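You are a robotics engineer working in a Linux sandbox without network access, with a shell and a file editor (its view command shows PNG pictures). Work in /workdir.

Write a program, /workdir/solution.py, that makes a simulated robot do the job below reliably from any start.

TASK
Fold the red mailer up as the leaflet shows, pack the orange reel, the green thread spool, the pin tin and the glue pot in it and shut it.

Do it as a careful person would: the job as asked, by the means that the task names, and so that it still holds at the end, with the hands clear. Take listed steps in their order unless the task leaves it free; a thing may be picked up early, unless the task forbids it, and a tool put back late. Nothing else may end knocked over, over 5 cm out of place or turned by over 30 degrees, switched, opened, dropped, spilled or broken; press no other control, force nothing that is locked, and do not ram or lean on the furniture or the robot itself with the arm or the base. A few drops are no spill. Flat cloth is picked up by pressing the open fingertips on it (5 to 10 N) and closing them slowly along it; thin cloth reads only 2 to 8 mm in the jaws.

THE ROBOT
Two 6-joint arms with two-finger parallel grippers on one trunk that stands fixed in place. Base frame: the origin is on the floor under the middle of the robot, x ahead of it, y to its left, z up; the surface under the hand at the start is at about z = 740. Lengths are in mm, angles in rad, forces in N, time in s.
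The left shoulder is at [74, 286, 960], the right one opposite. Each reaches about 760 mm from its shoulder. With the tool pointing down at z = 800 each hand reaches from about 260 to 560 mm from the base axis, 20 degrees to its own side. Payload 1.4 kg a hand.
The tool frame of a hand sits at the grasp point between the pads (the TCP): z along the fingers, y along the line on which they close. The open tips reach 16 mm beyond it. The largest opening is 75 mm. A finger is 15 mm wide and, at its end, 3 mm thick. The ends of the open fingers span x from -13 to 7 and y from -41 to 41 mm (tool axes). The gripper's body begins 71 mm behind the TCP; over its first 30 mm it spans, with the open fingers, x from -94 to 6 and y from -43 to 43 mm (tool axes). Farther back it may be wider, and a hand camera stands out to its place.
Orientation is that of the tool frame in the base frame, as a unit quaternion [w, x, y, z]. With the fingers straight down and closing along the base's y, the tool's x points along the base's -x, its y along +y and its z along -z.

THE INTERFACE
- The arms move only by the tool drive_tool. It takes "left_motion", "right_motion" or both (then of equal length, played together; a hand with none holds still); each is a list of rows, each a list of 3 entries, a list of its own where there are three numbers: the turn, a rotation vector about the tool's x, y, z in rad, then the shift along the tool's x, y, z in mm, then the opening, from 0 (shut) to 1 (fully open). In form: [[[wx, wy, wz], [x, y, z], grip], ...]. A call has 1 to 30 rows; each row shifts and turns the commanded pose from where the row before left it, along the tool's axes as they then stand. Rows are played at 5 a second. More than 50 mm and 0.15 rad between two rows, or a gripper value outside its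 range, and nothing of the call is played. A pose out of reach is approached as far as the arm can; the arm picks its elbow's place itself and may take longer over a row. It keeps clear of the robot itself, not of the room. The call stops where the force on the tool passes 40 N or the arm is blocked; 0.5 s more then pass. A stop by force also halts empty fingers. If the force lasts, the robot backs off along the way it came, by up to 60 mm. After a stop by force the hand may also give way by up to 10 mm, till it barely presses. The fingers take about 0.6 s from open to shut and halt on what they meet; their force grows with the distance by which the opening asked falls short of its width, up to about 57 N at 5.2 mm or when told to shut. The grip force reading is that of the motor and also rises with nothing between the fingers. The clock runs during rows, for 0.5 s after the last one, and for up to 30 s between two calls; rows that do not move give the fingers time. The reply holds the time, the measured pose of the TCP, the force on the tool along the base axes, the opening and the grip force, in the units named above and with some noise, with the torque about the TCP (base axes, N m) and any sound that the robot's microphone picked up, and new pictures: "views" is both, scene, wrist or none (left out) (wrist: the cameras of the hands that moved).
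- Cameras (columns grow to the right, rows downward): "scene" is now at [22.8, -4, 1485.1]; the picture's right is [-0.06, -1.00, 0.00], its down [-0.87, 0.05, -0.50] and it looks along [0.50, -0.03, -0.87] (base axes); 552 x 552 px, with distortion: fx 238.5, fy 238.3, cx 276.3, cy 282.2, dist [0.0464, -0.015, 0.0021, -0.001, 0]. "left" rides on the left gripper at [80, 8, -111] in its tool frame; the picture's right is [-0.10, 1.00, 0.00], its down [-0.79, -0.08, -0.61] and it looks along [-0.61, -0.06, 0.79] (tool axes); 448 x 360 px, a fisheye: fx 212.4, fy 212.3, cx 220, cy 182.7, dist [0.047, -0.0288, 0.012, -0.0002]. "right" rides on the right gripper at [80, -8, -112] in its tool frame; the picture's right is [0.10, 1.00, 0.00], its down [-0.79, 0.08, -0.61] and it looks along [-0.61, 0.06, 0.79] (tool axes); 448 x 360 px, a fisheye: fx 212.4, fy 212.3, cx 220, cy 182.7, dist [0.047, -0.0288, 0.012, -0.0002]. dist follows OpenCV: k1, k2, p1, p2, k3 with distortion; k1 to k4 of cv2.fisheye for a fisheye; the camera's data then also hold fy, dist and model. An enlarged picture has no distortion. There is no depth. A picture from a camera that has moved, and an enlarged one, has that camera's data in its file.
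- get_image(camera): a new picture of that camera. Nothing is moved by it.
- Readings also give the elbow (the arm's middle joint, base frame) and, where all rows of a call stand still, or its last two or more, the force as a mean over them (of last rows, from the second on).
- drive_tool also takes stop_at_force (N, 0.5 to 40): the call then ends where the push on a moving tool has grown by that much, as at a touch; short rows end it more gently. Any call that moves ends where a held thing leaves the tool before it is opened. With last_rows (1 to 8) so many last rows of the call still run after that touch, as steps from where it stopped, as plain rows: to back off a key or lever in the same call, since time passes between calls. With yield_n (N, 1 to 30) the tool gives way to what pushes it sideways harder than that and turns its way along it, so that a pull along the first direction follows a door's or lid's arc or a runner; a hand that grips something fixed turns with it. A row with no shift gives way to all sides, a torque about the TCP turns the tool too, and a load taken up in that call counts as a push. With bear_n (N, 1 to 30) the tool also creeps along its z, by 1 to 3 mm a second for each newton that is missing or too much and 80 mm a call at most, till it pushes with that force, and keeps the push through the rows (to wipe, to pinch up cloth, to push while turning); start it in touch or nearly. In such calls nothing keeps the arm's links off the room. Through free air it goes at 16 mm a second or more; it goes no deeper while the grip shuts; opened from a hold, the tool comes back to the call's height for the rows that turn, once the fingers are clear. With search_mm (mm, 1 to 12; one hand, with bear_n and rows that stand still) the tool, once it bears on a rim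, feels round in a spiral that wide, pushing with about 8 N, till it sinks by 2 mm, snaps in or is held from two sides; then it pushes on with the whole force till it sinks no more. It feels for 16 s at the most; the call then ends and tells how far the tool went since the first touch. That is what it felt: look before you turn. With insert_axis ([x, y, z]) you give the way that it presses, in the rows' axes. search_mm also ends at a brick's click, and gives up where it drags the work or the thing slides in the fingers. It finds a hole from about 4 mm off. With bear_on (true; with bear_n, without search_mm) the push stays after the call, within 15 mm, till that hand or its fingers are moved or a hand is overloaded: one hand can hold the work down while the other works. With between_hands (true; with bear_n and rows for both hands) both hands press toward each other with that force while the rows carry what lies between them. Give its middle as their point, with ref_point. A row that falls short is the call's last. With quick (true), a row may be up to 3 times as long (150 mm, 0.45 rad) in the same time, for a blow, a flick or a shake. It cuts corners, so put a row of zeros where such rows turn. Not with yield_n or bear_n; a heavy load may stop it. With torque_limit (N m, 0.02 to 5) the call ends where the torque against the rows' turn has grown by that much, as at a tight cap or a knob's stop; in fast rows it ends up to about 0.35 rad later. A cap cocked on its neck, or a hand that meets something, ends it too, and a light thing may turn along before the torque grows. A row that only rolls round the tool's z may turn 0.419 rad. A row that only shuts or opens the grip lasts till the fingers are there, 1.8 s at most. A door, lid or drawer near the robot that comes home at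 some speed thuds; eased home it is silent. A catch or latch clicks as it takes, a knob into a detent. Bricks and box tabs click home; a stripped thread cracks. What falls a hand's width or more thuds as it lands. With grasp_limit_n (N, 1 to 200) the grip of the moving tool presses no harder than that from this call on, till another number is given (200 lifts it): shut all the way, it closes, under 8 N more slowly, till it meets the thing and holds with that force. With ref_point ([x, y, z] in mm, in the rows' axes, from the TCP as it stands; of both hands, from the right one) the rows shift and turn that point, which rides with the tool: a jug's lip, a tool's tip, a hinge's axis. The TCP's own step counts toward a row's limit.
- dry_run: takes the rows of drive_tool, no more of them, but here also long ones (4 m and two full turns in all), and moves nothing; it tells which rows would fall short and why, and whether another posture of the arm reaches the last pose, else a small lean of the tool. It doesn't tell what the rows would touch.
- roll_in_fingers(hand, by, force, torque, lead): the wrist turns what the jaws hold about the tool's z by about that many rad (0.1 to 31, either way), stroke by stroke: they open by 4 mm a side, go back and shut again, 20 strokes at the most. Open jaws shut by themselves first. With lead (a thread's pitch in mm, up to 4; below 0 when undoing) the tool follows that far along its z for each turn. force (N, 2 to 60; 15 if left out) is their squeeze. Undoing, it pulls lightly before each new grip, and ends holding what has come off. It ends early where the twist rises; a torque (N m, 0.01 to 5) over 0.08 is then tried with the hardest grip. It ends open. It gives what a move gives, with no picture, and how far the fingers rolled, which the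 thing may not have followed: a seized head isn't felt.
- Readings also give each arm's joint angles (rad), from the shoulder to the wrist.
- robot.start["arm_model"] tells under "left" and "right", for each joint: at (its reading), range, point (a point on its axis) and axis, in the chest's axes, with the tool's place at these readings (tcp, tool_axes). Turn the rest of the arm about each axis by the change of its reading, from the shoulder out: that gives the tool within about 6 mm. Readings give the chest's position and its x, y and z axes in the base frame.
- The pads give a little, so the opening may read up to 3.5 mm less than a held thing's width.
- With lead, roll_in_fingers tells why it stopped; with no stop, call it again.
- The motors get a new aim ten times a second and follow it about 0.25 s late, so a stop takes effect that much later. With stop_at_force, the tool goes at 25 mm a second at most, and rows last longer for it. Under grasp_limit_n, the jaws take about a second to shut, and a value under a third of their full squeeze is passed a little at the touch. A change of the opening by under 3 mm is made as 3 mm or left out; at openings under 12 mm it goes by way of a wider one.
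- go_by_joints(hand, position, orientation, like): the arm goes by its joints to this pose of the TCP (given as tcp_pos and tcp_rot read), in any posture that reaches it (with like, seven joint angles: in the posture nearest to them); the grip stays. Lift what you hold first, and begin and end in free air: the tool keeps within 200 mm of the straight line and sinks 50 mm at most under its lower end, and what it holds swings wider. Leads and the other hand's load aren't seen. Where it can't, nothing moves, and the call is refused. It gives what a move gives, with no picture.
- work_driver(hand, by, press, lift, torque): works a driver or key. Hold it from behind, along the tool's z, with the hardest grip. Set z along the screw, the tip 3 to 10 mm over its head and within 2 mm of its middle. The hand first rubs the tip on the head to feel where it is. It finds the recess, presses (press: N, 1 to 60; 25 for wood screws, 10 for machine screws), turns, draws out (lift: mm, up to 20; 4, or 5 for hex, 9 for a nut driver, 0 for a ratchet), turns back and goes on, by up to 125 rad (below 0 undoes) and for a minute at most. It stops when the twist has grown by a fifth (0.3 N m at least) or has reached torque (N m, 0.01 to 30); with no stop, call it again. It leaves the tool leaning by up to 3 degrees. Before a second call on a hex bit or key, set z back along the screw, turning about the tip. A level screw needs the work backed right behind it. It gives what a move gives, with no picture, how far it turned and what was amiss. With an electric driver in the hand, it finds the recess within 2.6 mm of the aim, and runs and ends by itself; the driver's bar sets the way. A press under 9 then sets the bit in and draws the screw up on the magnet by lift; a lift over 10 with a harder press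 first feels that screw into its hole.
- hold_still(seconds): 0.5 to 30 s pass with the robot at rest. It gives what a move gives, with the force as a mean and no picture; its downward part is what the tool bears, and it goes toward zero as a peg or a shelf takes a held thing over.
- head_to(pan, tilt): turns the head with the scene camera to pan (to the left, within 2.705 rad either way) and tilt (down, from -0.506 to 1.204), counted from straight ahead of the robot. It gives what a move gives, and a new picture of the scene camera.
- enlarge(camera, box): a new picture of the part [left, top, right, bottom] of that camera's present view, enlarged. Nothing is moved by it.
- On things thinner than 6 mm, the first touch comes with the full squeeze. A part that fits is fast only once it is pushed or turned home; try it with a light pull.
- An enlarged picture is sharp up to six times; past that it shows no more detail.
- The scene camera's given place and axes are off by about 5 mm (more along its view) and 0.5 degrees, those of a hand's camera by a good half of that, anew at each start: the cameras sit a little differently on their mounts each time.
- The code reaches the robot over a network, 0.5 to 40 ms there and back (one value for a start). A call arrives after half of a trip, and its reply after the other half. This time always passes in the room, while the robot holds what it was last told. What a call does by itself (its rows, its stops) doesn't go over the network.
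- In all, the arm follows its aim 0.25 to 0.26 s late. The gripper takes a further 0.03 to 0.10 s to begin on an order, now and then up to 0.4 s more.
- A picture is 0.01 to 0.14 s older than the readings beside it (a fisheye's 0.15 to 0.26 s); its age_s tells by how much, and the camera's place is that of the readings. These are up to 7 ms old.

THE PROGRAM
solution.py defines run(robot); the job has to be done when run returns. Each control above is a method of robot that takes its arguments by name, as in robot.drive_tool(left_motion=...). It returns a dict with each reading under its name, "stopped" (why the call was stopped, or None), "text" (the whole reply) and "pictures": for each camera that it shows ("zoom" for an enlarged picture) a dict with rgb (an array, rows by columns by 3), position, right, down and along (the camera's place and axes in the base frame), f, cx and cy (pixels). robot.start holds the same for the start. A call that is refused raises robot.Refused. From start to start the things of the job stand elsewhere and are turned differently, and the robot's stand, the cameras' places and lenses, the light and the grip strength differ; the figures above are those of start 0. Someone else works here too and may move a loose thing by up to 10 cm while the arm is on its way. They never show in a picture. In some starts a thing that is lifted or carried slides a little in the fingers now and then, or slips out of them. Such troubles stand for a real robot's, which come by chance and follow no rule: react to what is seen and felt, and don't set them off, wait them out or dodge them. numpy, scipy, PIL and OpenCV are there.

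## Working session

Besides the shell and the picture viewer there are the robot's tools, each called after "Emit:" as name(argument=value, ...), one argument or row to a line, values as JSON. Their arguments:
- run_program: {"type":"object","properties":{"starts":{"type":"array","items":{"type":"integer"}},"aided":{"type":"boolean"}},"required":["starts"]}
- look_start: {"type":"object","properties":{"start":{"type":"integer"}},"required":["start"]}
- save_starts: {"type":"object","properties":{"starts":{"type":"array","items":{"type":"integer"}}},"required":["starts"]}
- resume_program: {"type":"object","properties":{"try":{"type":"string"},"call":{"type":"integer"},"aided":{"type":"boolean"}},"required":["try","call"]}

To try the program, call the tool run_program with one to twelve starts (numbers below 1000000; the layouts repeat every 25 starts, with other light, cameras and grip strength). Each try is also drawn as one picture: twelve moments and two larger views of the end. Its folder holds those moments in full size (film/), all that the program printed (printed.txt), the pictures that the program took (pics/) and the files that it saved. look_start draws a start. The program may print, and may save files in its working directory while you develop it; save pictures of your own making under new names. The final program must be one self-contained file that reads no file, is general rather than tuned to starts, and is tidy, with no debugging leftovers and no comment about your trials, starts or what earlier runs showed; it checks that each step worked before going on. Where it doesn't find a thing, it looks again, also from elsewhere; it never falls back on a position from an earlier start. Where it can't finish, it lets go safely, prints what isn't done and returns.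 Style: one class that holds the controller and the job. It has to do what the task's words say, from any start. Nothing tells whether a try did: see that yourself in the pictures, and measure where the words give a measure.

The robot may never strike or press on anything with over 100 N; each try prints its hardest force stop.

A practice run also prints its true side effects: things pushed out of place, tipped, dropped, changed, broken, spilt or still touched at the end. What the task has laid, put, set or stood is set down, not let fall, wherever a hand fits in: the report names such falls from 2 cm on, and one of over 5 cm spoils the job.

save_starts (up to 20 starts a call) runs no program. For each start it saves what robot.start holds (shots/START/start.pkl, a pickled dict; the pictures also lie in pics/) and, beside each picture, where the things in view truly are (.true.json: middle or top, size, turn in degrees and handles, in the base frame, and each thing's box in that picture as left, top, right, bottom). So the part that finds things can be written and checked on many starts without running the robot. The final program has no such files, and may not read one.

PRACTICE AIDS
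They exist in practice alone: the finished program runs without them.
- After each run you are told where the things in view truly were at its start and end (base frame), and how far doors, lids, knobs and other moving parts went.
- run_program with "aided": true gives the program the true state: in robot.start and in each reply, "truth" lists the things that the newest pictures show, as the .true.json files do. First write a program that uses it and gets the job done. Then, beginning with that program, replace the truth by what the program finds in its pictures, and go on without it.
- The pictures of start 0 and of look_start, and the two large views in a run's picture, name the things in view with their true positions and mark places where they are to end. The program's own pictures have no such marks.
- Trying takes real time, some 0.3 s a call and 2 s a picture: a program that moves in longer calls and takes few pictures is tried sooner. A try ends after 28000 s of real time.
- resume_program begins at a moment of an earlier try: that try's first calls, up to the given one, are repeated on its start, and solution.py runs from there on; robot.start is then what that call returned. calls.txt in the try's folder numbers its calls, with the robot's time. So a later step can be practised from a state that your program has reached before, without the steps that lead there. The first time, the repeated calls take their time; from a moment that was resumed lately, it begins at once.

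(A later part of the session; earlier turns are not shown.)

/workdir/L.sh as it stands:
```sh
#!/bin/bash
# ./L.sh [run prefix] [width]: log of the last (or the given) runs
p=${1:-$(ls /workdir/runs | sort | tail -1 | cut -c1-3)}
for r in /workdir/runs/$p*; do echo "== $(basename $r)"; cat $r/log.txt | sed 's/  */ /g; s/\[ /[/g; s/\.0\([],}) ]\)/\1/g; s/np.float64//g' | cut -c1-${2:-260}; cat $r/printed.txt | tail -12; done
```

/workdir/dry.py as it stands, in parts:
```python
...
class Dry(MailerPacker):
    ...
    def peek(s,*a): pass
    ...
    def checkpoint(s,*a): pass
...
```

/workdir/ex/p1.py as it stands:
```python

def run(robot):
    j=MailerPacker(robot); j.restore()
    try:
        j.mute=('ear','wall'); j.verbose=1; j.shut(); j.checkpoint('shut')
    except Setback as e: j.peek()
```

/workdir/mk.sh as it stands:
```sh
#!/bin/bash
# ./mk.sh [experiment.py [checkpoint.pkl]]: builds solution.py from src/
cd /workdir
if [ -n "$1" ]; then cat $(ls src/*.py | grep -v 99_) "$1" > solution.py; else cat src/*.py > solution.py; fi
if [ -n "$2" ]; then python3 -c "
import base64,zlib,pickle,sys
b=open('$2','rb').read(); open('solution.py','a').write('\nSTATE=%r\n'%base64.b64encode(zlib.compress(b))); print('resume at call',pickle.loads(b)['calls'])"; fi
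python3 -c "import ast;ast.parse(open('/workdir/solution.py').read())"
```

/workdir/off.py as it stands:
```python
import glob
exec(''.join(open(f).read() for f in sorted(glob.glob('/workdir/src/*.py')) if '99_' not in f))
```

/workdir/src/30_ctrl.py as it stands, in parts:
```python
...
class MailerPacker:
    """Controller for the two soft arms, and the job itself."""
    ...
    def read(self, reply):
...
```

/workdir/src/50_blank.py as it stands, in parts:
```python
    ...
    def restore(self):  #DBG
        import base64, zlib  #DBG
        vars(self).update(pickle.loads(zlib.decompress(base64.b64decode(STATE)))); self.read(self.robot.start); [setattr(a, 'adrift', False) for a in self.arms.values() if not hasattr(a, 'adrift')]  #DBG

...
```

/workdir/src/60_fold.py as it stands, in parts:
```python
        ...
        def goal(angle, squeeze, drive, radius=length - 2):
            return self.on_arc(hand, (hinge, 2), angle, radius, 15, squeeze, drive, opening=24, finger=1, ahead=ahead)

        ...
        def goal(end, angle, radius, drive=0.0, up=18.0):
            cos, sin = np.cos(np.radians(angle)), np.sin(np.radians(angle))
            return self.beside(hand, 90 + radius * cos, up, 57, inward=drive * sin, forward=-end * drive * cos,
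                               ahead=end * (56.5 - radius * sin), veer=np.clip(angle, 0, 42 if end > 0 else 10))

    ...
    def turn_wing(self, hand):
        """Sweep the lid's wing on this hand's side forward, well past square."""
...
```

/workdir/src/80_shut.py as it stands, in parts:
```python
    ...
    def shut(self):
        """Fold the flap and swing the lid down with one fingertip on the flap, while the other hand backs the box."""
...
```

```bash
cd /workdir && cat src/60_fold.py src/80_shut.py dry.py
```

```text
    # ---------------------------------------------------------------- folding

    def beside(self, hand, out, up, tilt, opening=0.0, finger=0, inward=0.0, lift=0.0, ahead=0.0, roll=90, veer=0,
               forward=0.0, lean=0):
        """A waypoint in line with the box's edges: out toward the hand's own side, and ahead, of the box's middle.

        The hand leans inward, turned forward by veer. With roll 90 its fingers are one behind the other,
        the outer one being finger 1; with roll 0 they are side by side.
        """
        side, axes = SIDE[hand], spin((self.pose[2] + 45) % 90 - 45)
        return stop(self.at([0, 0, 0]) + axes @ [ahead, side * out, up],
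                    axes @ pointing(side * (veer - 90), tilt, -side * roll) @ turn([0, -np.radians(lean), 0]), opening,
                    axes @ [forward, -side * inward, lift], side * finger)

    def on_arc(self, hand, hinge, angle, radius, tilt, squeeze=0.0, drive=0.0, **options):
        """A waypoint on an arc round a hinge (out, up), pushing toward the hinge (squeeze) and along the arc (drive)."""
        cos, sin = np.cos(np.radians(angle)), np.sin(np.radians(angle))
        return self.beside(hand, hinge[0] + radius * cos, hinge[1] + radius * sin, tilt,
                           inward=squeeze * cos + drive * sin, lift=drive * cos - squeeze * sin, **options)

    def polar(self, hand, hinge, finger=0):
        """Angle and radius of a fingertip about a hinge (out, up)."""
        side, axes = SIDE[hand], spin((self.pose[2] + 45) % 90 - 45)
        _, out, up = axes.T @ (self.fingertip(hand, side * finger) - self.at([0, 0, 0])) * [1, side, 1] - [0, *hinge]
        return np.degrees(np.arctan2(up, out)), np.hypot(out, up)

    def pry(self, hand, hinge, length, need, squeeze=15.0, ahead=0.0, until=42):
        """Crease a flat panel up by the friction of a fingertip on its edge; need is the force that this takes."""
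        def goal(angle, squeeze, drive, radius=length - 2):
            return self.on_arc(hand, (hinge, 2), angle, radius, 15, squeeze, drive, opening=24, finger=1, ahead=ahead)

        self.land(60, **{hand: goal(-2, 0, -1.5, length + 7)})
        self.move(1.2, rest=0, **{hand: goal(-2, 4, -1.5)})
        self.move(3, rest=0, **{hand: goal(-2, squeeze, -2)})
        self.move(3, **{hand: [goal(2, squeeze, need / 2), goal(12, squeeze, need)]})
        for _ in range(6):
            angle, radius = self.polar(hand, (hinge, 2), 1)
            self.where(hand, f'pry {angle:.0f} {radius:.1f}' + self.told())  #DBG
            if angle > until or radius < length - 9:
                break
            self.move(4, **{hand: goal(angle + 13, squeeze * np.interp(angle, [10, 40], [0.93, 0.67]), need + 1.2)})
        self.move(5, **{hand: [goal(angle, 0, need), goal(angle, 0, 0, length + 8), goal(20, 0, 0, length + 22)]})

    def crush(self, hand, hinge, until, tilt, ahead=0.0):
        """Press a panel that leans inward further down, harder and harder, till it is folded that far."""
        for press in (7, 9, 11, 13, 15, 18):
            goal = self.on_arc(hand, hinge, until + 4, 48, tilt, ahead=ahead)
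            self.move(4, **{hand: self.altered(goal, push=(0, 0, -press))})
            self.where(hand, f'crush {self.polar(hand, hinge)[0] % 360:.0f}' + self.told())  #DBG
            if self.polar(hand, hinge)[0] % 360 > until - 4:
                break

    def hold(self, hand, out, tilt, ahead=0.0, brace=3.0):
        """Hold the card down under shut fingers."""
        self.land(**{hand: self.beside(hand, out, CARD, tilt, lift=-25, ahead=ahead)})
        self.move(4, rest=0, **{hand: self.beside(hand, out, CARD, tilt, lift=-25, ahead=ahead, inward=brace)})

    def lift_flap(self):
        """Crease the tuck flap up a little, so that a finger gets under the lid."""
        self.hold('left', -165, 40, brace=6)
        self.pry('right', 225.2, 52.8, 3.2)
        self.rise(*HANDS)
        self.stand_back()
        self.folds['flap'] = 25
        self.survey({'flap': 40})

    def raise_walls(self):
        """Fold the front and the back wall well past upright, so that they stay up."""
        def front(angle, radius, tilt=35, drive=0.0):
            return self.on_arc('left', (56.5, 2), angle, radius, tilt, 0, drive, ahead=-25)

        def back(angle, radius, tilt, drive=0.0):
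            return self.on_arc('right', (56.5, 2), angle, radius, tilt, 0, drive)

        self.hold('right', 30, 45, -25)
        self.pry('left', 56.5, 58.5, 4.5, ahead=-25)
        self.move(8, rest=0, left=[front(8, 76), front(6, 50)])
        self.move(5, left=[front(25, 47, 35, 4), front(50, 47, 40, 4), front(75, 47, 50, 4), front(100, 47, 58, 4),
                           front(120, 48, 62, 4), front(140, 49, 62, 7)])
        self.move(4, left=self.altered(front(152, 46, 62), push=(0, 0, -9)))
        self.where('left', 'pressed'); self.peek()  #DBG
        self.rise('right')
        self.crush('left', (56.5, 2), 169, 54, -25)
        self.move(4, left=self.altered(front(156, 46, 62), push=(0, 0, -8)))
        self.where('left', 'alone'); self.peek()  #DBG
        flap = np.radians(self.folds['flap'])
        depth = 163 + 52.8 * (np.cos(flap) - 0.55 * np.sin(flap))
        self.land(right=back(0.5, 232, 54))
        for way in ([back(0.5, depth, 54), back(7, depth - 10, 64, 1), back(20, 172, 68, 1.3)],
                    [back(35, 155, 68, 1.3), back(50, 145, 68, 1.3), back(70, 120, 62, 1.5), back(85, 80, 55, 2)],
                    [back(98, 52, 50, 3), back(115, 48, 42, 4)], [back(134, 47, 32, 5)]):
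            self.move(6, right=way)
        self.move(6, right=self.altered(back(138, 46, 28), push=(0, 0, -6)))
        self.move(10, left=[front(135, 49, 62, 1), front(105, 48, 62), front(70, 48, 62), front(20, 130, 55)])
        self.peek()  #DBG
        self.crush('right', (56.5, 2), 169, 28)
        self.move(8, rest=0, right=[back(130, 50, 38, 1), back(100, 52, 48), back(70, 56, 50), back(50, 130, 45)])
        self.rise('left')
        self.stand_back()
        self.folds.update({'front': 88, 'back': 88, **{ear: -18 for ear in EARS}})
        self.survey({'back': 30, 'front': 20, **{ear: 20 for ear in EARS}})

    def carry(self, target):
        """Take the box by its front wall and slide it to a pose, in as many grips as the wrist needs."""
        def grip(pose, roll):
            return stop(spin(pose[2]) @ [0, -56.5, 30] + [*pose[:2], TABLE], pointing(pose[2], 0, roll), 0)

        for _ in range(4):
            wanted = np.r_[target[:2] - self.pose[:2], wrap(target[2] - self.pose[2])]
            if np.abs(wanted / [10, 12, 4]).max() < 1:
                return True
            poses = np.linspace(self.pose, self.pose + wanted, 10)
            ways = [list(takewhile(lambda goal: self.posture('left', goal)[1] > 0.1,
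                                   (grip(pose, roll) for pose in poses))) for roll in (0, 180)]
            way = max(ways, key=len)
            self.swing(rest=0, left=self.altered(way[0], (-30, 170, 60), opening=40))
            self.move(15, left=[self.altered(way[0], (0, 0, 50), opening=40), self.altered(way[0], opening=40)])
            self.move(10, rest=2, left=way[0])
            self.where('left', 'gripped'); self.peek()  #DBG
            self.pose = poses[len(way) - 1]
            self.move(10, left=[self.altered(goal, (0, 0, 1)) for goal in way])
            self.move(10, left=self.altered(way[-1], opening=30))
            self.move(15, rest=0, left=[self.altered(way[-1], (0, 0, 50), opening=30),
                                        self.altered(way[-1], (-30, 170, 60), opening=30)])
            self.stand_back('left')
            self.survey({'back': 10})
        return False

    def aside(self, hand, goal):
        """A waypoint level with a goal, but out at the hand's own side of the box."""
        return self.altered(goal, (0, 230 * SIDE[hand] + self.pose[1] - goal.point[1], 0))

    def pin_floor(self, hand, out, veer=90, brace=0.0):
        """Hold the box down by its floor, reaching in over the front wall."""
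        goal = self.beside(hand, out, CARD, 35, lift=-22, roll=0, veer=veer, ahead=10)
        self.swing(rest=0, **{hand: self.aside(hand, self.drawn_back(goal, 80))})
        self.move(rest=0, **{hand: self.drawn_back(goal, 80)})
        self.move(12, rest=0, **{hand: self.altered(goal, (0, 0, 10))})
        self.move(4, **{hand: [self.altered(goal), goal]})
        self.move(4, **{hand: self.beside(hand, out, CARD, 35, lift=-22, roll=0, veer=veer, ahead=10, inward=brace)})
        self.where(hand, 'hold')  #DBG
        self.survey()

    def withdraw(self, hand):
        """Take a hand out of the box and stand back with it."""
        self.rise(hand, by=80)
        self.move(rest=0, **{hand: self.aside(hand, self.arms[hand].goal)})
        self.stand_back(hand)

    def turn_ears(self, hand):
        """Sweep both ears on this hand's side inward, well past square, while the other hand holds the floor."""
        def goal(end, angle, radius, drive=0.0, up=18.0):
            cos, sin = np.cos(np.radians(angle)), np.sin(np.radians(angle))
            return self.beside(hand, 90 + radius * cos, up, 57, inward=drive * sin, forward=-end * drive * cos,
                               ahead=end * (56.5 - radius * sin), veer=np.clip(angle, 0, 42 if end > 0 else 10))

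        other = OTHER[hand]
        self.pin_floor(other, 30)
        for end, name in ((1, 'back ear'), (-1, 'front ear')):
            self.swing(rest=0, **{hand: goal(end, -20, 130, up=70)})
            self.move(15, rest=0, **{hand: [goal(end, -45, 90), goal(end, -75, 52)]})
            self.follow(hand, [goal(end, angle, 36, np.clip(angle / 20 + 1, 0, 1.5))
                               for angle in (-45, -22, 0, 22, 44, 66, 88, 108, 126, 140, 150, 156 + 2 * end)])
            self.where(hand, 'ear'); self.peek()  #DBG
            self.folds[name, -SIDE[hand]] = 88
            self.move(8, rest=0, **{hand: [goal(end, 125, 34, up=30), goal(end, 85, 30, up=42), goal(end, 50, 35, up=48),
                                           goal(end, 10, 130, up=80)]})
            self.where(hand, 'left' + self.told())  #DBG
        self.stand_back(hand)
        self.withdraw(other)
        self.survey()

    def square_walls(self, hand):
        """Nudge the back and the front wall upright, so that their ears lie low enough for a side to close over them."""
        def back(out, ahead, forward=0.0):
            return self.beside(hand, out, 100, 42, ahead=ahead, forward=forward)

        def front(out, up, ahead, forward=0.0):
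            return self.beside(hand, out, up, 45, ahead=ahead, forward=forward, veer=50, roll=0)

        self.swing(rest=0, **{hand: back(190, 110)})
        self.move(15, rest=0, **{hand: back(100, 115)})
        self.follow(hand, [back(100, ahead, -0.5) for ahead in (80, 72, 68, 66, 65)])
        self.where(hand, 'back' + self.told())  #DBG
        self.move(12, rest=0, **{hand: [back(100, 90), back(200, 90), back(200, 0)]})
        self.where(hand, 'back' + self.told())  #DBG
        self.swing(rest=0, **{hand: front(130, 70, -95)})
        self.move(15, rest=0, **{hand: front(70, 45, -80)})
        self.move(5, **{hand: front(65, 45, -58, 4)})
        self.where(hand, 'front' + self.told())  #DBG
        self.move(12, rest=0, **{hand: [front(70, 45, -80), front(130, 70, -95)]})
        self.where(hand, 'front' + self.told())  #DBG

    def roll_side(self, hand):
        """Raise the side on this hand's side, and roll its inner wall over the ears till its tabs click."""
        def arc(height, angle, radius, opening=0, drive=1.0, pull=0.0):
            return self.on_arc(hand, (93.3, height), angle, radius, 45, -pull, drive, opening=opening, finger=-1,
                               lean=31, ahead=-5)

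        def astride(out, up, tilt, opening):
            return self.beside(hand, out, up, tilt, opening, 1, lean=31, ahead=-5)

        other, side = OTHER[hand], -SIDE[hand]
        self.pin_floor(other, 36, 82, 3)
        if self.folds['outer', -side] < 85:
            self.square_walls(hand)
        self.pry(hand, 159, 58, 2.5, 10)
        self.peek()  #DBG
        self.move(10, rest=0, **{hand: [arc(2, 10, 150, drive=0), arc(2, 2, 140, drive=0)]})
        self.move(6, **{hand: [arc(2, 3, 112, drive=0), arc(2, 18, 102), arc(2, 38, 96), arc(2, 58, 91),
                               arc(2, 78, 88, 30), arc(2, 92, 88, 66)]})
        self.where(hand, 'up'); self.peek()  #DBG
        self.follow(hand, [arc(60, angle, radius, 66, 3.5, 1.5) for angle, radius in
                           ((108, 32), (125, 35), (143, 39), (161, 43), (178, 46))])
        self.where(hand, 'over' + self.told())  #DBG
        self.move(4, **{hand: [astride(95, 17, 32, 56), astride(95, 14, 22, 46), astride(96, 12, 15, 39)]})
        self.where(hand, 'astride'); self.peek()  #DBG
        self.withdraw(other)
        self.heard = ''
        self.move(4, **{hand: astride(104, 10, -7, 36)})
        for opening in (29, 23, 18, 14, 11):
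            self.grip(hand, opening)
            self.where(hand, f'pinch {self.reply[hand + "_gripper_force"]} ' + self.told())  #DBG
            if self.heard.count('click') >= 2:
                break
        self.grip(hand, 34)
        self.withdraw(hand)
        self.folds.update({(name, side): 90 for name in ('outer', 'top', 'inner', 'front ear', 'back ear')})
        self.survey()
        self.press_side(hand)

    def press_side(self, hand):
        """Press a side's inner wall down till its tabs are home."""
        def goal(up, press=0):
            return self.beside(hand, 85, up, 20, lift=-press, roll=-90, veer=90)

        self.swing(rest=0, **{hand: self.aside(hand, goal(120))})
        self.move(rest=0, **{hand: [goal(120), goal(75)]})
        self.follow(hand, [goal(72), goal(70)])
        for press in (4, 10, 16):
            self.move(4, **{hand: goal(62, press)})
            self.where(hand, f'press {press}' + self.told())  #DBG
        self.withdraw(hand)
        self.survey()

    def turn_wing(self, hand):
        """Sweep the lid's wing on this hand's side forward, well past square."""
        def goal(angle, radius, drive=0.0):
            cos, sin = np.cos(np.radians(angle)), np.sin(np.radians(angle))
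            return self.beside(hand, 82 + radius * cos, 100, 45, inward=drive * sin, forward=-drive * cos,
                               ahead=58 - radius * sin, veer=np.clip(angle, 0, 48))

        other = OTHER[hand]
        self.pin_floor(other, 30)
        self.swing(rest=0, **{hand: goal(-18, 120)})
        self.move(15, rest=0, **{hand: [goal(-40, 60), goal(-50, 40)]})
        self.follow(hand, [goal(angle, 33, np.clip(angle / 15 + 1.5, 0, 2.5))
                           for angle in (-22, 0, 22, 44, 66, 88, 108, 126, 140, 148)])
        self.where(hand, 'wing'); self.peek()  #DBG
        self.folds['wing', -SIDE[hand]] = 82
        self.move(8, rest=0, **{hand: [goal(115, 33), goal(80, 35), goal(45, 45), goal(25, 130)]})
        self.stand_back(hand)
        self.where(hand, 'left' + self.told())  #DBG
        self.withdraw(other)
        self.survey({('wing', -SIDE[hand]): 30, 'lid': 10, 'flap': 15})

    # ---------------------------------------------------------------- shutting

    def on_flap(self, lid, flap, radius, tilt, squeeze=0.0, drive=0.0, beyond=0.0):
        """A waypoint on the flap's outer face, pushing toward the lid's hinge (squeeze) and round it (drive)."""
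        axes, origin = panel_frames([0, 0, 0], {**self.folds, 'lid': lid, 'flap': flap})['flap']
        _, ahead, up = axes @ [0, 225.2 + radius, -2.5] + origin - [0, 0, TABLE]
        cos, sin = np.array([56.5 - ahead, 61 - up]) / np.hypot(56.5 - ahead, 61 - up)
        return self.beside('right', 0, up, tilt, ahead=ahead + beyond, roll=-90, veer=90,
                           forward=squeeze * cos + drive * sin, lift=squeeze * sin - drive * cos)

    def shut(self):
        """Fold the flap and swing the lid down with one fingertip on the flap, while the other hand backs the box."""
        def backstop(out=0, ahead=65, force=0.0):
            return self.beside('left', out, 40, 57, ahead=ahead, veer=-10, forward=-force)

        self.swing(rest=0, left=self.altered(backstop(200, 100), (0, 0, 30)))
        self.move(rest=0, left=backstop(0, 85))
        self.follow('left', [backstop(0, 72), backstop(0, 67), backstop()])
        self.where('left', 'stop' + self.told())  #DBG
        lid, flap = self.folds['lid'], self.folds['flap']
        start = self.on_flap(lid, flap, 52.8, 60, beyond=16)
        self.swing(rest=0, right=self.aside('right', self.altered(start, (0, 0, 40))))
        self.move(rest=0, right=self.altered(start, (0, 0, 40)))
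        self.follow('right', [self.altered(start, (0, 0, 14)), self.altered(start, (0, 0, 8))])
        self.peek()  #DBG
        self.follow('right', [self.on_flap(lid, angle, 52.8, 60, squeeze, 0.5, 16) for angle, squeeze in
                              ((flap + 4, 2), (42, 5), (55, 6), (70, 6), (85, 6))])
        self.peek()  #DBG
        self.checkpoint('flap')  #DBG
        lead = np.zeros(3)
        for lid, flap, tilt in ((5, 100, 55), (12, 110, 50), (24, 110, 45), (36, 110, 45), (46, 110, 45), (54, 110, 45), (60, 110, 45), (66, 109, 45), (71, 106, 45)):
            goal = self.on_flap(lid, flap, 36, tilt, 5.5, min(2.2, 1 + lid / 10))
            force = max(0, (spin(self.pose[2]).T @ goal.push)[1] - 1)
            self.move(5, right=self.altered(goal, lead, push=goal.push), left=backstop(force=force))
            lead = lead + 0.5 * (goal.point - self.fingertip('right'))
            self.where('right', f'{lid} {flap}' + self.told()); self.where('left')  #DBG
        self.peek()  #DBG
        self.checkpoint('tucked')  #DBG
        self.move(4, right=self.altered(goal), left=backstop())
        self.move(8, right=self.altered(goal, (-25, 0, 15)), left=backstop(0, 80))
        self.peek()  #DBG
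exec(open('/workdir/off.py').read())
import inspect
from scipy.spatial import cKDTree
def slab(sections, n=6):
    """sections: (z, x0, x1, y0, y1); surface samples"""
    pts=[]
    for a,b in zip(sections,sections[1:]):
        for t in np.linspace(0,1,int(abs(b[0]-a[0])/n)+2):
            z,x0,x1,y0,y1=np.array(a)+t*(np.array(b)-np.array(a))
            xs=np.linspace(x0,x1,int((x1-x0)/n)+2); ys=np.linspace(y0,y1,int(abs(y1-y0)/n)+2)
            pts+=[(x,y,z) for x in xs for y in (y0,y1)]+[(x,y,z) for y in ys for x in (x0,x1)]
    return np.array(pts)
FING=np.vstack([slab([(16,-3,7,0,3),(0,-13,7,0,6),(-30,-45,7,0,10),(-60,-85,6,0,8)]),slab([(0,-8,4,0,6),(-55,-30,4,0,36),(-70,-30,4,0,36)])])
BODY=slab([(-71,-94,6,-43,43),(-101,-94,6,-43,43)],8)
CAM=np.vstack([slab([(-105,72,100,-20,20),(-135,72,100,-20,20)],8),np.linspace((-20,0,-125),(70,0,-115),12)])
def rod(a,b,r):
    d=(b-a)/np.linalg.norm(b-a); u=np.cross(d,[.3,.5,.81]); u/=np.linalg.norm(u); v=np.cross(d,u)
    t=np.linspace(0,2*np.pi,20,False)
    return (np.linspace(a,b,int(np.linalg.norm(b-a)/12)+2)[:,None]+r*(np.cos(t)[:,None]*u+np.sin(t)[:,None]*v)).reshape(-1,3)
def hull(hand,goal):
    q,m=joints_for(hand,tcp_of(goal),goal.tool); tcp,tool,P,A=chain(hand,q); tcp,tool=tcp_of(goal),goal.tool
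    f=np.vstack([(FING+[0,goal.opening/2,0])*[1,s,1] for s in (1,-1)])
    W=lambda p:p@tool.T+tcp
    return m,q,{'finger':W(f[f[:,2]<-8]),'body':W(BODY),'cam':W(CAM),
      'wrist':np.vstack([rod(W(np.array([-44,0,-101.])),P[4],30),rod(P[4]-38*A[4]*SIDE[hand],P[4]+98*A[4]*SIDE[hand],33),rod(P[3]+20*A[4]*SIDE[hand],P[4]+70*A[4]*SIDE[hand],25),rod(P[3]-40*A[3],P[3]+40*A[3],34)]),'fore':rod(P[2],P[3],36)}
def gaps(pts,pose,folds):
    out={}
    for name,(axes,origin) in panel_frames(pose,folds).items():
        l=(pts-origin)@axes; o=cv2.convexHull(PANELS[name][2].astype('f4'))[:,0]; e=np.roll(o,-1,0)-o
        n=e[:,::-1]*[1,-1]/np.linalg.norm(e,axis=1,keepdims=True); n*=-np.sign(((o.mean(0)-o)*n).sum(1))[:,None]
        d=np.maximum((l[:,:2]@n.T-(o*n).sum(1)).max(1),0)
        out[name]=np.hypot(d,np.maximum(np.abs(l[:,2]-1.5)-1.5,0)).min()
    out['table']=pts[:,2].min()-TABLE
    return out
def nm(k): return k if isinstance(k,str) else k[0]+'+-'[k[1]<0]
class Dry(MailerPacker):
    limit=8; skip=('floor',)
    def __init__(s,pose,**folds):
        s.reply={h+"_gripper_force":0 for h in HANDS}; s.calls=0; s.truth={}; s.heard=''; s.table_edge=300
        s.arms={h:SimpleNamespace(model=SimpleNamespace(seat=np.eye(3),shift=np.zeros(3)),goal=s.parked(h),width=3,adrift=False,force=np.zeros(3)) for h in HANDS}
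        s.pose=np.array(pose,float); s.folds=dict(FLAT)
        for k in s.folds:
            n=(k if isinstance(k,str) else k[0]).split()[-1]
            if n in folds: s.folds[k]=folds[n]
    def log(s,*a): pass
    def told(s,*a): return ''
    def survey(s,*a,**k): return True
    def peek(s,*a): pass
    def where(s,*a): pass
    def checkpoint(s,*a): pass
    def call(s,*a,**k): return {}
    def fingertip(s,h,finger=0):
        g=s.arms[h].goal; return tcp_of(g)+g.tool@[0,finger*g.opening/2,TIP]
    def polar(s,*a,**k): return 45,58
    def check(s,h,g,worst):
        m,q,parts=hull(h,g)
        if m<worst.get(h[0]+'m',(9,))[0]: worst[h[0]+'m']=(m,int(np.minimum(q-JOINT_MIN,JOINT_MAX-q).argmin())+1)
        for p,pts in parts.items():
            for k,d in gaps(pts,s.pose,s.folds).items():
                if d<(s.limit if not s.swinging else 22) and k not in s.skip: key=f'{h[0]}.{p}/{nm(k)}'; worst[key]=min(worst.get(key,99),round(d))
        return np.vstack(list(parts.values()))
    def play(s,paths,rest=1,**o):
        worst={}; s.swinging=inspect.stack()[1].function=='swing'
        for goals in zip(*paths.values()):
            for h,g in zip(paths,goals): s.arms[h].goal=g
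            P={h:s.check(h,s.arms[h].goal,worst if h in paths else {}) for h in HANDS}
            d=cKDTree(P['left']).query(P['right'],distance_upper_bound=30)[0].min()
            if d<25: worst['arms']=min(worst.get('arms',99),round(d))
        fr=[f for f in inspect.stack()[1:] if f.function not in ('move','swing','play','land','rise','stand_back','follow')][0]
        ms={k:f'{v[0]:.2f}(j{v[1]})' for k,v in worst.items() if k in('lm','rm') and v[0]<0.1}
        rest={k:v for k,v in worst.items() if k not in('lm','rm')}
        if ms or rest: print(fr.function,fr.lineno,inspect.stack()[1].function,ms or '',str(rest).replace("'",''))
        return True
import itertools
def search(j,hand,states,grid,skip=(),top=6,need=0.15):
    """states(**p) yields (goal, folds-update); prints the best parameter sets by least clearance"""
    res=[]
    for vals in itertools.product(*grid.values()):
        p=dict(zip(grid,vals)); S=list(states(**p)); m=min(joints_for(hand,tcp_of(g),g.tool)[1] for g,_ in S)
        if m<need: continue
        w=(99,'')
        for i,(g,f) in enumerate(S):
            parts=hull(hand,g)[2]; parts.pop('fore')
            for n,pts in parts.items():
                for k,d in gaps(pts,j.pose,{**j.folds,**f}).items():
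                    if (n,k) not in skip and d<w[0]: w=(d,f'{n}/{nm(k)}@{i}')
            if len(res)>top and w[0]<res[top][0]: break
        res.append((round(float(w[0]),1),round(float(m),2),w[1],p)); res.sort(key=lambda r:-r[0])
    for r in res[:top]: print(r)

def overlay(png,items,out='/workdir/pics/m1.png',zoom=2):
    import json; from PIL import Image
    p=json.load(open(png[:-4]+'.json')); p['rgb']=np.array(Image.open(png).convert('RGB')); v=camera(p)
    im=cv2.resize((255*(p['rgb']/255)**.6).astype('u1'),None,fx=zoom,fy=zoom)
    for h,g in items:
        for c,pts in zip([(255,255,0),(0,255,0),(0,255,255),(255,0,255),(0,0,255)],hull(h,g)[2].values()):
            for u in project(v,pts)[::2]*zoom: cv2.circle(im,tuple(u.astype(int).tolist()),1,c,-1)
    Image.fromarray(im).save(out)
```

```bash
cd /workdir && ls runs | tail -5; ls runs/052_start24 runs/052_start24/pics | head -40; ./L.sh 053; cat mont.py; cat off.py; nproc; free -g | head -2
```

```text
049_start24
050_start24
051_start24
052_start24
053_start24
runs/052_start24:
calls.txt
ck_wings.pkl
film
film.png
log.txt
pics
printed.txt
solution.py

runs/052_start24/pics:
454_zoom.json
454_zoom.png
455_zoom.json
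455_zoom.png
462_zoom.json
462_zoom.png
475_zoom.json
475_zoom.png
482_zoom.json
482_zoom.png
489_zoom.json
489_zoom.png
502_zoom.json
502_zoom.png
510_zoom.json
510_zoom.png
511_zoom.json
511_zoom.png
== 053_start24
#449 !! margin ['left'] -0.41
#450 !! margin ['left'] -0.32
#452 follow [-2.7 0. 1.2] lead [0. 0. 0.] | true [410, -2] -90 t0 li=-2 leliw=78 rliw=77
#453 follow [-1.2 -0.2 -1.3] lead [1.4 -0. -0.6] | true [410, -2] -90 t0 li=-2 leliw=78 rliw=77
#454 follow [-0.3 -0.4 -1.7] lead [2. 0.1 0.1] | true [410, -2] -90 t0 li=-2 leliw=78 rliw=77
#454 stop| true [410, -2] -90 t0 li=-2 leliw=78 rliw=77 l [-0.3 64.6 38.3] e [-2.3 -0.5 -1.8] F [0.3 13.4 -3.8] w 0.0
#457 follow [0.1 -1.6 1.7] lead [0. 0. 0.] | true [410, -2] -90 t0 tfl=23 li=-2 leliw=78 rliw=77
#458 follow [-0.6 -1. 4.4] lead [-0. 0.8 -0.9] | true [410, -2] -90 t0 tfl=23 li=-2 leliw=78 rliw=77
#459 | true [410, -2] -90 t0 tfl=23 li=-2 leliw=78 rliw=77
#460 !! right hand out of reach, approached as far as the arm can: row 1 (row 1: the arm would meet the other arm; short by 11 mm and 0.017 rad)
#461 | true [410, -2] -90 t0 tfl=23 li=-2 leliw=78 rliw=77
import sys,glob,os
from PIL import Image,ImageDraw
# usage: mont.py run pattern[,pattern] cols size
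run=sorted(glob.glob('/workdir/runs/*'))[-1] if sys.argv[1]=='last' else sorted(glob.glob('/workdir/runs/'+sys.argv[1]+'*'))[-1]
fs=sorted(sum([glob.glob(run+'/pics/'+p+'.png')+glob.glob(run+'/'+p+'.png') for p in sys.argv[2].split(',')],[]))
cols=int(sys.argv[3]); S=int(sys.argv[4])
if len(sys.argv)>5: fs=eval('fs['+sys.argv[5]+']')
ims=[Image.open(f).convert('RGB') for f in fs]
H=max(int(m.size[1]*S/m.size[0]) for m in ims)
W=Image.new('RGB',(S*cols,H*((len(fs)+cols-1)//cols)))
for i,(f,m) in enumerate(zip(fs,ims)):
    m=m.resize((S,int(m.size[1]*S/m.size[0])),Image.LANCZOS).point(lambda v:int(255*(v/255)**0.7))
    ImageDraw.Draw(m).text((3,3),os.path.basename(f)[:-4],fill=(0,255,255))
    W.paste(m,((i%cols)*S,(i//cols)*H))
W.save('/workdir/pics/m1.png'); print(run,len(fs),W.size)
import glob
exec(''.join(open(f).read() for f in sorted(glob.glob('/workdir/src/*.py')) if '99_' not in f))
2
               total        used        free      shared  buff/cache   available
Mem:               3           0           3           0           0           3
```

```bash
cd /workdir && python3 mont.py 052 '511_zoom' 1 700; ls start0/pics; ls shots | head -30
```

```text
/workdir/runs/052_start24 1 (700, 700)
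000_left.json
000_left.png
000_right.json
000_right.png
000_scene.json
000_scene.png
0
1
10
11
12
13
14
15
16
17
18
19
2
20
21
22
23
24
3
4
5
6
7
8
9
```

View /workdir/pics/m1.png

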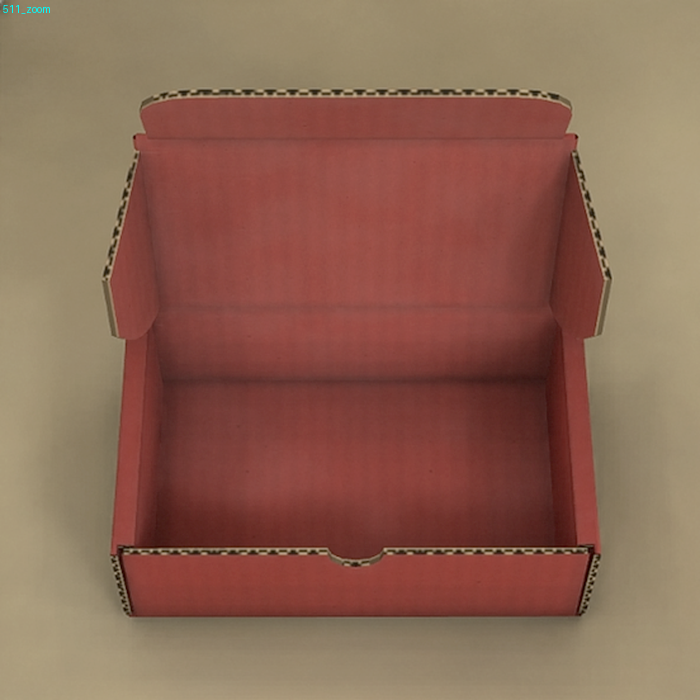

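```bash
cd /workdir && ./L.sh 052 200 | tail -50 | cut -c1-170
```

```text
== 052_start24
#397 survey [410.2 -2. -89.7] {'lid': 2, 'flap': 30} 195 0.74 | true [410, -2] -90 t0 
#402 hold l [-35.1 3. 2.4] e [-5.1 -7. -0.6] F [-0.4 -2. 25.6] w 0.0
#403 survey [410.2 -2.3 -89.8] {} 165 0.8 | true [410, -2] -90 t0 
#406 follow [-0.3 -2.5 -3. ] lead [0. 0. 0.] | true [410, -2] -90 t0 
#407 follow [-0.3 -0.9 -1.4] lead [0.2 1.2 1.5] | true [410, -2] -90 t0 rliw=6 li=3
#408 follow [2.7 -0.4 0.5] lead [0.3 1.7 2.2] | true [410, -2] -90 t0 rliw=23 li=3
#409 follow [2. 1.8 0.1] lead [-1. 1.9 2. ] | true [410, -2] -90 t0 rliw=45 li=3
#410 follow [2. 4.7 1.8] lead [-2. 1. 1.9] | true [410, -2] -90 t0 rliw=67 li=3
#411 follow [-2.4 -0.3 -0.3] lead [-3. -1.4 1. ] | true [410, -2] -90 t0 rliw=104 li=2
#412 follow [-4.6 1.7 8.1] lead [-1.8 -1.2 1.2] | true [410, -2] -90 t0 rliw=123 li=-2
#413 follow [-1.5 -0.7 1.6] lead [0.5 -2.1 -2.9] | true [410, -2] -90 t0 rliw=132 li=-3
#414 follow [0.8 1.8 2.8] lead [1.2 -1.7 -3.7] | true [410, -2] -90 t0 rliw=139 li=-4
#415 follow [2.5 2.2 0.8] lead [0.8 -2.6 -5.1] | true [410, -2] -90 t0 rliw=145 li=-5
#415 wing r [56.5 42.7 100.8] e [1.6 4.7 5.8] F [4.5 -6.9 1. ] w 0.0
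#416 | true [410, -2] -90 t0 rliw=145 li=-5
#418 left| true [410, -2] -90 t0 li=-2 r [516.9 -122.4 188.8] e [-0.3 -0.1 -1.2] F [0.4 0.9 -2.8] w 74.6
#423 survey [410.6 -2. -89.6] {('wing', 1): 81, 'lid': 1, 'flap': 27} 192 0.76 | true [410, -2] -90 t0 
#428 hold r [35.5 4.3 0.9] e [5.5 -5.7 -2.1] F [-0. -2.5 25. ] w 0.0
#429 survey [410.4 -1.7 -89.6] {} 172 0.82 | true [410, -2] -90 t0 li=-2 rliw=77
#441 wing l [-55.2 43.5 102.7] e [-2.4 5.5 6.1] F [-4.6 -8. 2.3] w 0.0
#442 | true [410, -2] -90 t0 leliw=150 li=-4
#444 left| true [410, -2] -90 t0 li=-2 rliw=77 l [-525.7 -116.6 191.6] e [-3.2 0.3 1.6] F [0.9 -0. -3.6] w 74.9
#449 survey [410.8 -2.5 -89.6] {('wing', -1): 82, 'lid': 2, 'flap': 22} 157 0.74 | true [410, -2] -90 t0 
#449 == checkpoint wings
#450 | true [410, -2] -90 t0 
```

```bash
cd /workdir && sed -i 's/roll=-90, veer=90,$/roll=-90, veer=62,/' src/80_shut.py && sed -i 's/left=self.altered(backstop(200, 100), (0, 0, 30)))/left=backstop(110, 95))/' src/80_shut.py && cat > t.py <<'E'
exec(open('dry.py').read())
j=Dry([410,0,-90],front=91,back=89,flap=24,ear=88,outer=90,top=90,inner=90,wing=78); j.skip=('floor','flap','lid',('wing',1),('wing',-1)); j.shut()
E
python3 t.py
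```

```text
shut 1102 swing {'lm': '0.05(j4)'} {}
shut 1104 move  {l.finger/back: 4}
shut 1104 move  {l.finger/back: 2}
shut 1120 move  {l.finger/back: 2}
shut 1120 move  {l.finger/back: 2}
shut 1120 move  {l.finger/back: 2}
shut 1120 move  {l.finger/back: 2}
shut 1120 move  {l.finger/back: 2}
shut 1120 move  {l.finger/back: 2}
shut 1120 move  {l.finger/back: 2}
shut 1120 move  {l.finger/back: 2}
shut 1120 move  {l.finger/back: 2}
shut 1125 move  {l.finger/back: 2}
shut 1126 move  {l.finger/back: 6}
```

```bash
cd /workdir && ./mk.sh ex/p1.py runs/052_start24/ck_wings.pkl
```

```text
resume at call 449
```

Emit:
resume_program(
  try="052_start24",
  call=449,
  aided=true,
)

```text
start 24: the program ran to its end; ended at 910 s after 24 calls; force stops 0; side effects: kit box flap is still touched; picture: runs/054_start24/film.png
truly, at the start (base frame, mm): red mailer middle [441.0, -41.0, 741.0], turned -75.0 degrees; orange reel middle [335.0, 239.0, 748.0], turned -17.0 degrees; red mailer inside top [445.0, -40.0, 743.0], turned -75.0 degrees; green thread spool middle [521.0, 208.0, 753.0], turned -32.0 degrees; pin tin middle [342.0, -353.0, 748.0], turned -68.0 degrees; glue pot middle [505.0, -315.0, 753.0], turned -179.0 degrees; red mailer left inner wall middle [391.0, 140.0, 741.0], turned to 0.0 degrees (shut 90.0, open 0.0); leaflet middle [750.0, 379.0, 873.0], turned -99.0 degrees; red mailer right front ear middle [390.0, -174.0, 741.0], turned to -0.0 degrees (shut 90.0, open 0.0); red mailer left wall top middle [400.0, 109.0, 741.0], turned to 0.0 degrees (shut 90.0, open 0.0); red mailer right inner wall middle [491.0, -223.0, 741.0], turned to 0.0 degrees (shut 90.0, open 0.0)
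truly, at the end (base frame, mm): red mailer middle [410.0, -2.0, 742.0], turned -90.0 degrees; orange reel middle [326.0, 247.0, 748.0], turned -13.0 degrees; red mailer inside top [414.0, -2.0, 744.0], turned -90.0 degrees; green thread spool middle [519.0, 210.0, 753.0], turned -49.0 degrees; pin tin middle [342.0, -353.0, 748.0], turned -68.0 degrees; glue pot middle [503.0, -289.0, 753.0], turned -179.0 degrees; red mailer tuck flap middle [387.0, -2.0, 898.0], turned to 63.5 degrees (shut 90.0, open 0.0); red mailer back wall middle [465.0, -1.0, 772.0], turned to 91.3 degrees (shut 90.0, open 0.0); red mailer lid middle [439.0, -2.0, 850.0], turned to 26.0 degrees (shut 90.0, open 0.0); red mailer left inner wall middle [409.0, 85.0, 771.0], turned to 85.1 degrees (shut 90.0, open 0.0); red mailer left wall top middle [409.0, 88.0, 801.0], turned to 95.2 degrees (shut 90.0, open 0.0); red mailer left outer wall middle [409.0, 92.0, 772.0], turned to 89.6 degrees (shut 90.0, open 0.0); red mailer left lid wing middle [420.0, 87.0, 841.0], turned to 72.2 degrees (shut 90.0, open 0.0); red mailer right lid wing middle [421.0, -92.0, 842.0], turned to 67.7 degrees (shut 90.0, open 0.0); red mailer right inner wall middle [410.0, -89.0, 771.0], turned to 85.1 degrees (shut 90.0, open 0.0); red mailer left front ear middle [378.0, 88.0, 770.0], turned to 89.5 degrees (shut 90.0, open 0.0)
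truly, parts that move: red mailer left inner wall turns from 90 (shut) to 0 (open) degrees: 0 at the start, 0 to 86.6 on the way, 85.1 at the end; red mailer right front ear turns from 90 (shut) to 0 (open) degrees: -0 at the start, -0 to -0 on the way, -0 at the end; red mailer left wall top turns from 90 (shut) to 0 (open) degrees: 0 at the start, 0 to 95.3 on the way, 95.2 at the end; red mailer right inner wall turns from 90 (shut) to 0 (open) degrees: 0 at the start, 0 to 87.3 on the way, 85.1 at the end; red mailer left lid wing turns from 90 (shut) to 0 (open) degrees: 78 at the start, 72.2 to 78 on the way, 72.2 at the end; red mailer left outer wall turns from 90 (shut) to 0 (open) degrees: 89.5 at the start, 89.5 to 89.6 on the way, 89.6 at the end; red mailer back wall turns from 90 (shut) to 0 (open) degrees: 89.3 at the start, 89.3 to 91.3 on the way, 91.3 at the end; red mailer lid turns from 90 (shut) to 0 (open) degrees: -1.6 at the start, -1.7 to 27.4 on the way, 26 at the end
```

```bash
cd /workdir && ./L.sh "" 170; python3 mont.py last '*_zoom' 3 420
```

```text
== 054_start24
#449 !! margin ['left'] -0.07
#450 !! margin ['left'] -0.01
#452 follow [-4.1 -0.3 -0.9] lead [0. 0. 0.] | true [410, -2] -90 t0 li=-2 leliw=78 rliw=77
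#453 follow [-0.6 0.6 -1. ] lead [2.1 0.1 0.5] | true [410, -2] -90 t0 li=-2 leliw=78 rliw=77
#454 follow [0.2 0. -0.6] lead [2.4 -0.1 1. ] | true [410, -2] -90 t0 li=-2 leliw=78 rliw=77
#454 stop| true [410, -2] -90 t0 li=-2 leliw=78 rliw=77 l [0.2 65. 39.4] e [-2.2 0.2 -1.6] F [1.1 13.1 -3.5] w 0.0
#457 follow [1.4 -0.4 1.7] lead [0. 0. 0.] | true [410, -2] -90 t0 tfl=23 li=-2 leliw=78 rliw=77
#458 follow [0.4 0.6 0.8] lead [-0.7 0.2 -0.8] | true [410, -2] -90 t0 tfl=23 li=-2 leliw=78 rliw=77
#459 | true [410, -2] -90 t0 tfl=23 li=-2 leliw=78 rliw=77
#460 follow [3.6 -0.6 -1.9] lead [0. 0. 0.] | true [410, -2] -90 t1 tfl=30 li=-2 leliw=78 rliw=77
#461 follow [3.5 -3.5 -11.1] lead [-1.8 0.3 1. ] | true [410, -2] -90 t3 tfl=57 leliw=78 rliw=77
#462 follow [3.8 -3.1 -10.7] lead [-3.6 2. 6.5] | true [410, -2] -90 t4 tfl=66 li=2 leliw=78 rliw=77
#463 follow [3.6 -1.7 -2.9] lead [-5.4 3.6 11.8] | true [410, -2] -90 t3 tfl=70 li=3 leliw=78 rliw=77
#464 follow [3.4 1.7 1.7] lead [-7.3 4.4 13.3] | true [410, -2] -90 t0 tfl=67 li=6 leliw=78 rliw=77
#465 | true [410, -2] -90 t0 tfl=67 li=6 leliw=78 rliw=77
#465 == checkpoint flap
#466 5 100| true [410, -2] -90 t0 tfl=65 li=11 leliw=78 rliw=77 r [2. 21.5 175.5] e [2. 4.6 9.7] F [1.9 -1.2 9.2] w 0 dq [-6 -58 -37 -146 65 -37]
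#466 l [-0.6 64.8 39.6] e [-0.6 -0.2 -0.4] F [1.8 9.6 -4.2] w 0.0
#467 12 110| true [410, -2] -90 t0 tfl=65 li=15 leliw=78 rliw=77 r [-0.8 16.7 171.1] e [0.2 12.6 22. ] F [6.6 -3.2 9.8] w 0 dq [-15 -69 -18 -151 73 -43]
#467 l [-0.8 64.3 39.7] e [-0.8 -0.7 -0.3] F [3.5 9.5 -3.9] w 0.0
#468 24 110| true [410, -2] -90 t0 tfl=65 li=26 leliw=78 rliw=77 r [-1.1 -0.6 160.7] e [-0.4 18.7 33.1] F [2.4 -3.3 13.9] w 0 dq [-7 -78 -44 -145 68 -47]
#468 l [-0.8 64.2 40.1] e [-0.8 -0.8 0.1] F [2.4 7.7 -2.6] w 0.0
#469 36 110| true [410, -2] -90 t0 tfl=64 li=27 leliw=78 rliw=76 r [-2.6 -4.7 158.6] e [-2.5 35.5 57.1] F [3.2 -1.9 15.7] w 0 dq [-13 -85 -55 -137 113 -60]
#469 l [-1.6 62.3 40. ] e [-1.6 -2.7 0. ] F [1.2 1.7 -1.3] w 0.0
#470 46 110| true [410, -2] -90 t0 tfl=64 li=27 leliw=77 rliw=74 r [-3.1 -6.4 157.1] e [-4.3 54.7 88.5] F [4.2 0.2 19.5] w 0 dq [-27 -104 -63 -196 168 -92]
#470 l [-0.8 60.9 40.4] e [-0.8 -4.1 0.4] F [1.2 5.2 -2.2] w 0.0
#471 54 110| true [410, -2] -90 t0 tfl=67 li=27 leliw=74 rliw=71 r [-1.2 -8.4 149.5] e [-4. 73.7 118.7] F [7.1 3.6 23.4] w 0 dq [-46 -121 -72 -268 237 -128]
#471 l [-1. 60.3 40.7] e [-1. -4.7 0.7] F [1.2 11.6 -3.7] w 0.0
#472 !! right hand out of reach, approached as far as the arm can: row 6 (row 6: the arm would meet the robot's body; short by 4 mm and 0 rad) | stopped in row 7 (right h
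#473 | true [410, -2] -90 t1 tfl=64 li=26 leliw=72 rliw=68
/workdir/runs/054_start24 4 (1260, 840)
```

View /workdir/pics/m1.png

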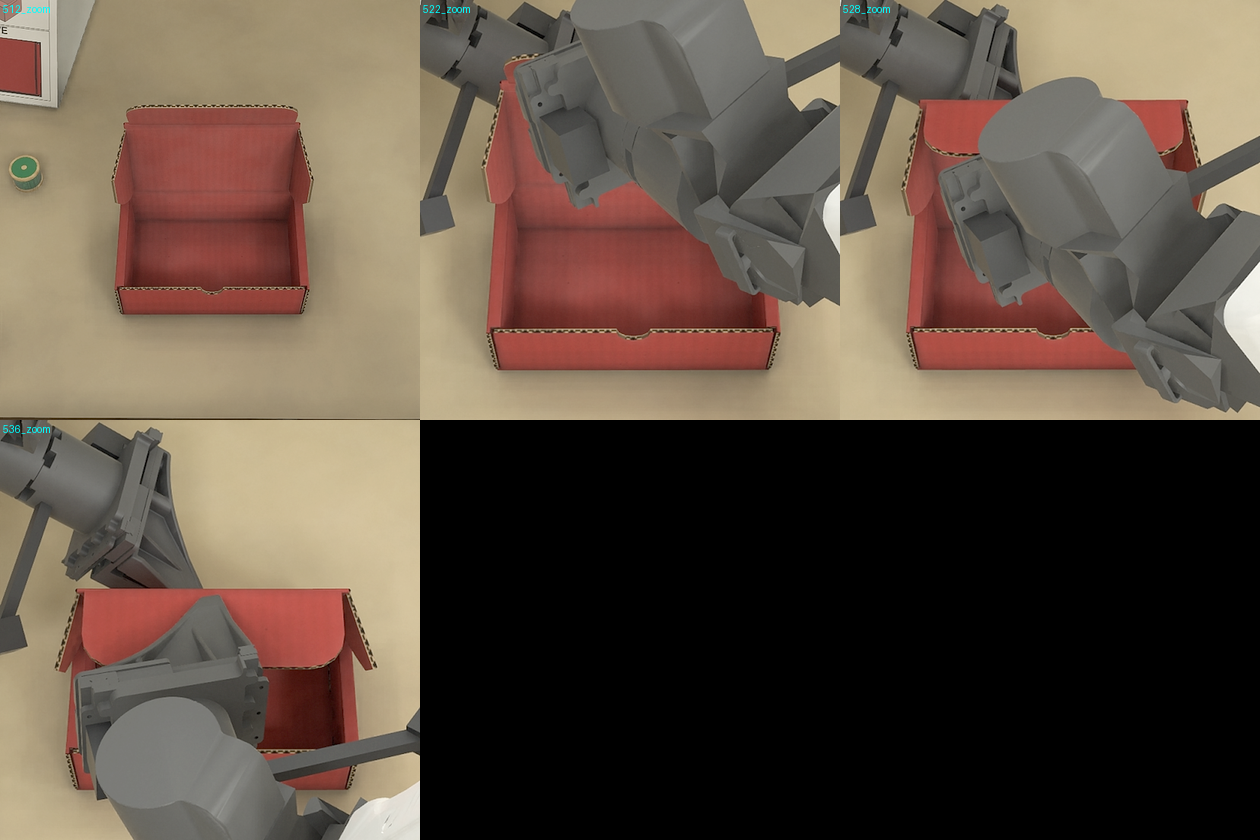

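```bash
cd /workdir && python3 - <<'E'
import re
s=open('src/60_fold.py').read()
s=s.replace("for angle in (-22, 0, 22, 44, 66, 88, 108, 126, 140, 148)])","for angle in (-22, 0, 22, 44, 66, 88, 108, 126, 142, 156, 168, 174)])")
s=s.replace("[goal(115, 33), goal(80, 35), goal(45, 45), goal(25, 130)]","[goal(140, 33), goal(115, 33), goal(80, 35), goal(45, 45), goal(25, 130)]")
open('src/60_fold.py','w').write(s)
E
cat > ex/p1.py <<'E'

def run(robot):
    j=MailerPacker(robot); j.restore()
    try:
        j.mute=('ear','wall'); j.verbose=1; j.turn_wing('right'); j.turn_wing('left'); j.checkpoint('wings')
    except Setback as e: j.peek()
E
./mk.sh ex/p1.py runs/051_start24/ck_sides.pkl
```

```text
resume at call 396
```

Emit:
resume_program(
  try="051_start24",
  call=396,
  aided=true,
)

```text
start 24: the program ran to its end; ended at 872 s after 56 calls; force stops 0; side effects: none; picture: runs/055_start24/film.png
truly, at the start (base frame, mm): red mailer middle [441.0, -41.0, 741.0], turned -75.0 degrees; orange reel middle [335.0, 239.0, 748.0], turned -17.0 degrees; red mailer inside top [445.0, -40.0, 743.0], turned -75.0 degrees; green thread spool middle [521.0, 208.0, 753.0], turned -32.0 degrees; pin tin middle [342.0, -353.0, 748.0], turned -68.0 degrees; glue pot middle [505.0, -315.0, 753.0], turned -179.0 degrees; red mailer left inner wall middle [391.0, 140.0, 741.0], turned to 0.0 degrees (shut 90.0, open 0.0); leaflet middle [750.0, 379.0, 873.0], turned -99.0 degrees; red mailer right front ear middle [390.0, -174.0, 741.0], turned to -0.0 degrees (shut 90.0, open 0.0); red mailer left wall top middle [400.0, 109.0, 741.0], turned to 0.0 degrees (shut 90.0, open 0.0); red mailer right inner wall middle [491.0, -223.0, 741.0],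 turned to 0.0 degrees (shut 90.0, open 0.0)
truly, at the end (base frame, mm): red mailer middle [410.0, -2.0, 741.0], turned -90.0 degrees; orange reel middle [326.0, 247.0, 748.0], turned -13.0 degrees; red mailer inside top [414.0, -2.0, 743.0], turned -90.0 degrees; green thread spool middle [519.0, 210.0, 753.0], turned -49.0 degrees; pin tin middle [342.0, -353.0, 748.0], turned -68.0 degrees; glue pot middle [503.0, -289.0, 753.0], turned -179.0 degrees
truly, parts that move: red mailer left inner wall turns from 90 (shut) to 0 (open) degrees: 0 at the start, 0 to 86.5 on the way, 86.5 at the end; red mailer right front ear turns from 90 (shut) to 0 (open) degrees: -0 at the start, -0 to 89.5 on the way, 89.5 at the end; red mailer left wall top turns from 90 (shut) to 0 (open) degrees: 0 at the start, 0 to 92.9 on the way, 92.8 at the end; red mailer right inner wall turns from 90 (shut) to 0 (open) degrees: 0 at the start, 0 to 87.3 on the way, 87.3 at the end; red mailer left outer wall turns from 90 (shut) to 0 (open) degrees: 89.5 at the start, 89.5 to 89.5 on the way, 89.5 at the end; red mailer left lid wing turns from 90 (shut) to 0 (open) degrees: 0.1 at the start, 0.1 to 169.8 on the way, 91.5 at the end; red mailer front wall turns from 90 (shut) to 0 (open) degrees: 90.3 at the start, 90.2 to 90.3 on the way, 90.2 at the end; red mailer lid turns from 90 (shut) to 0 (open) degrees: -0.1 at the start, -5.8 to 3.2 on the way, -1.6 at the end
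```

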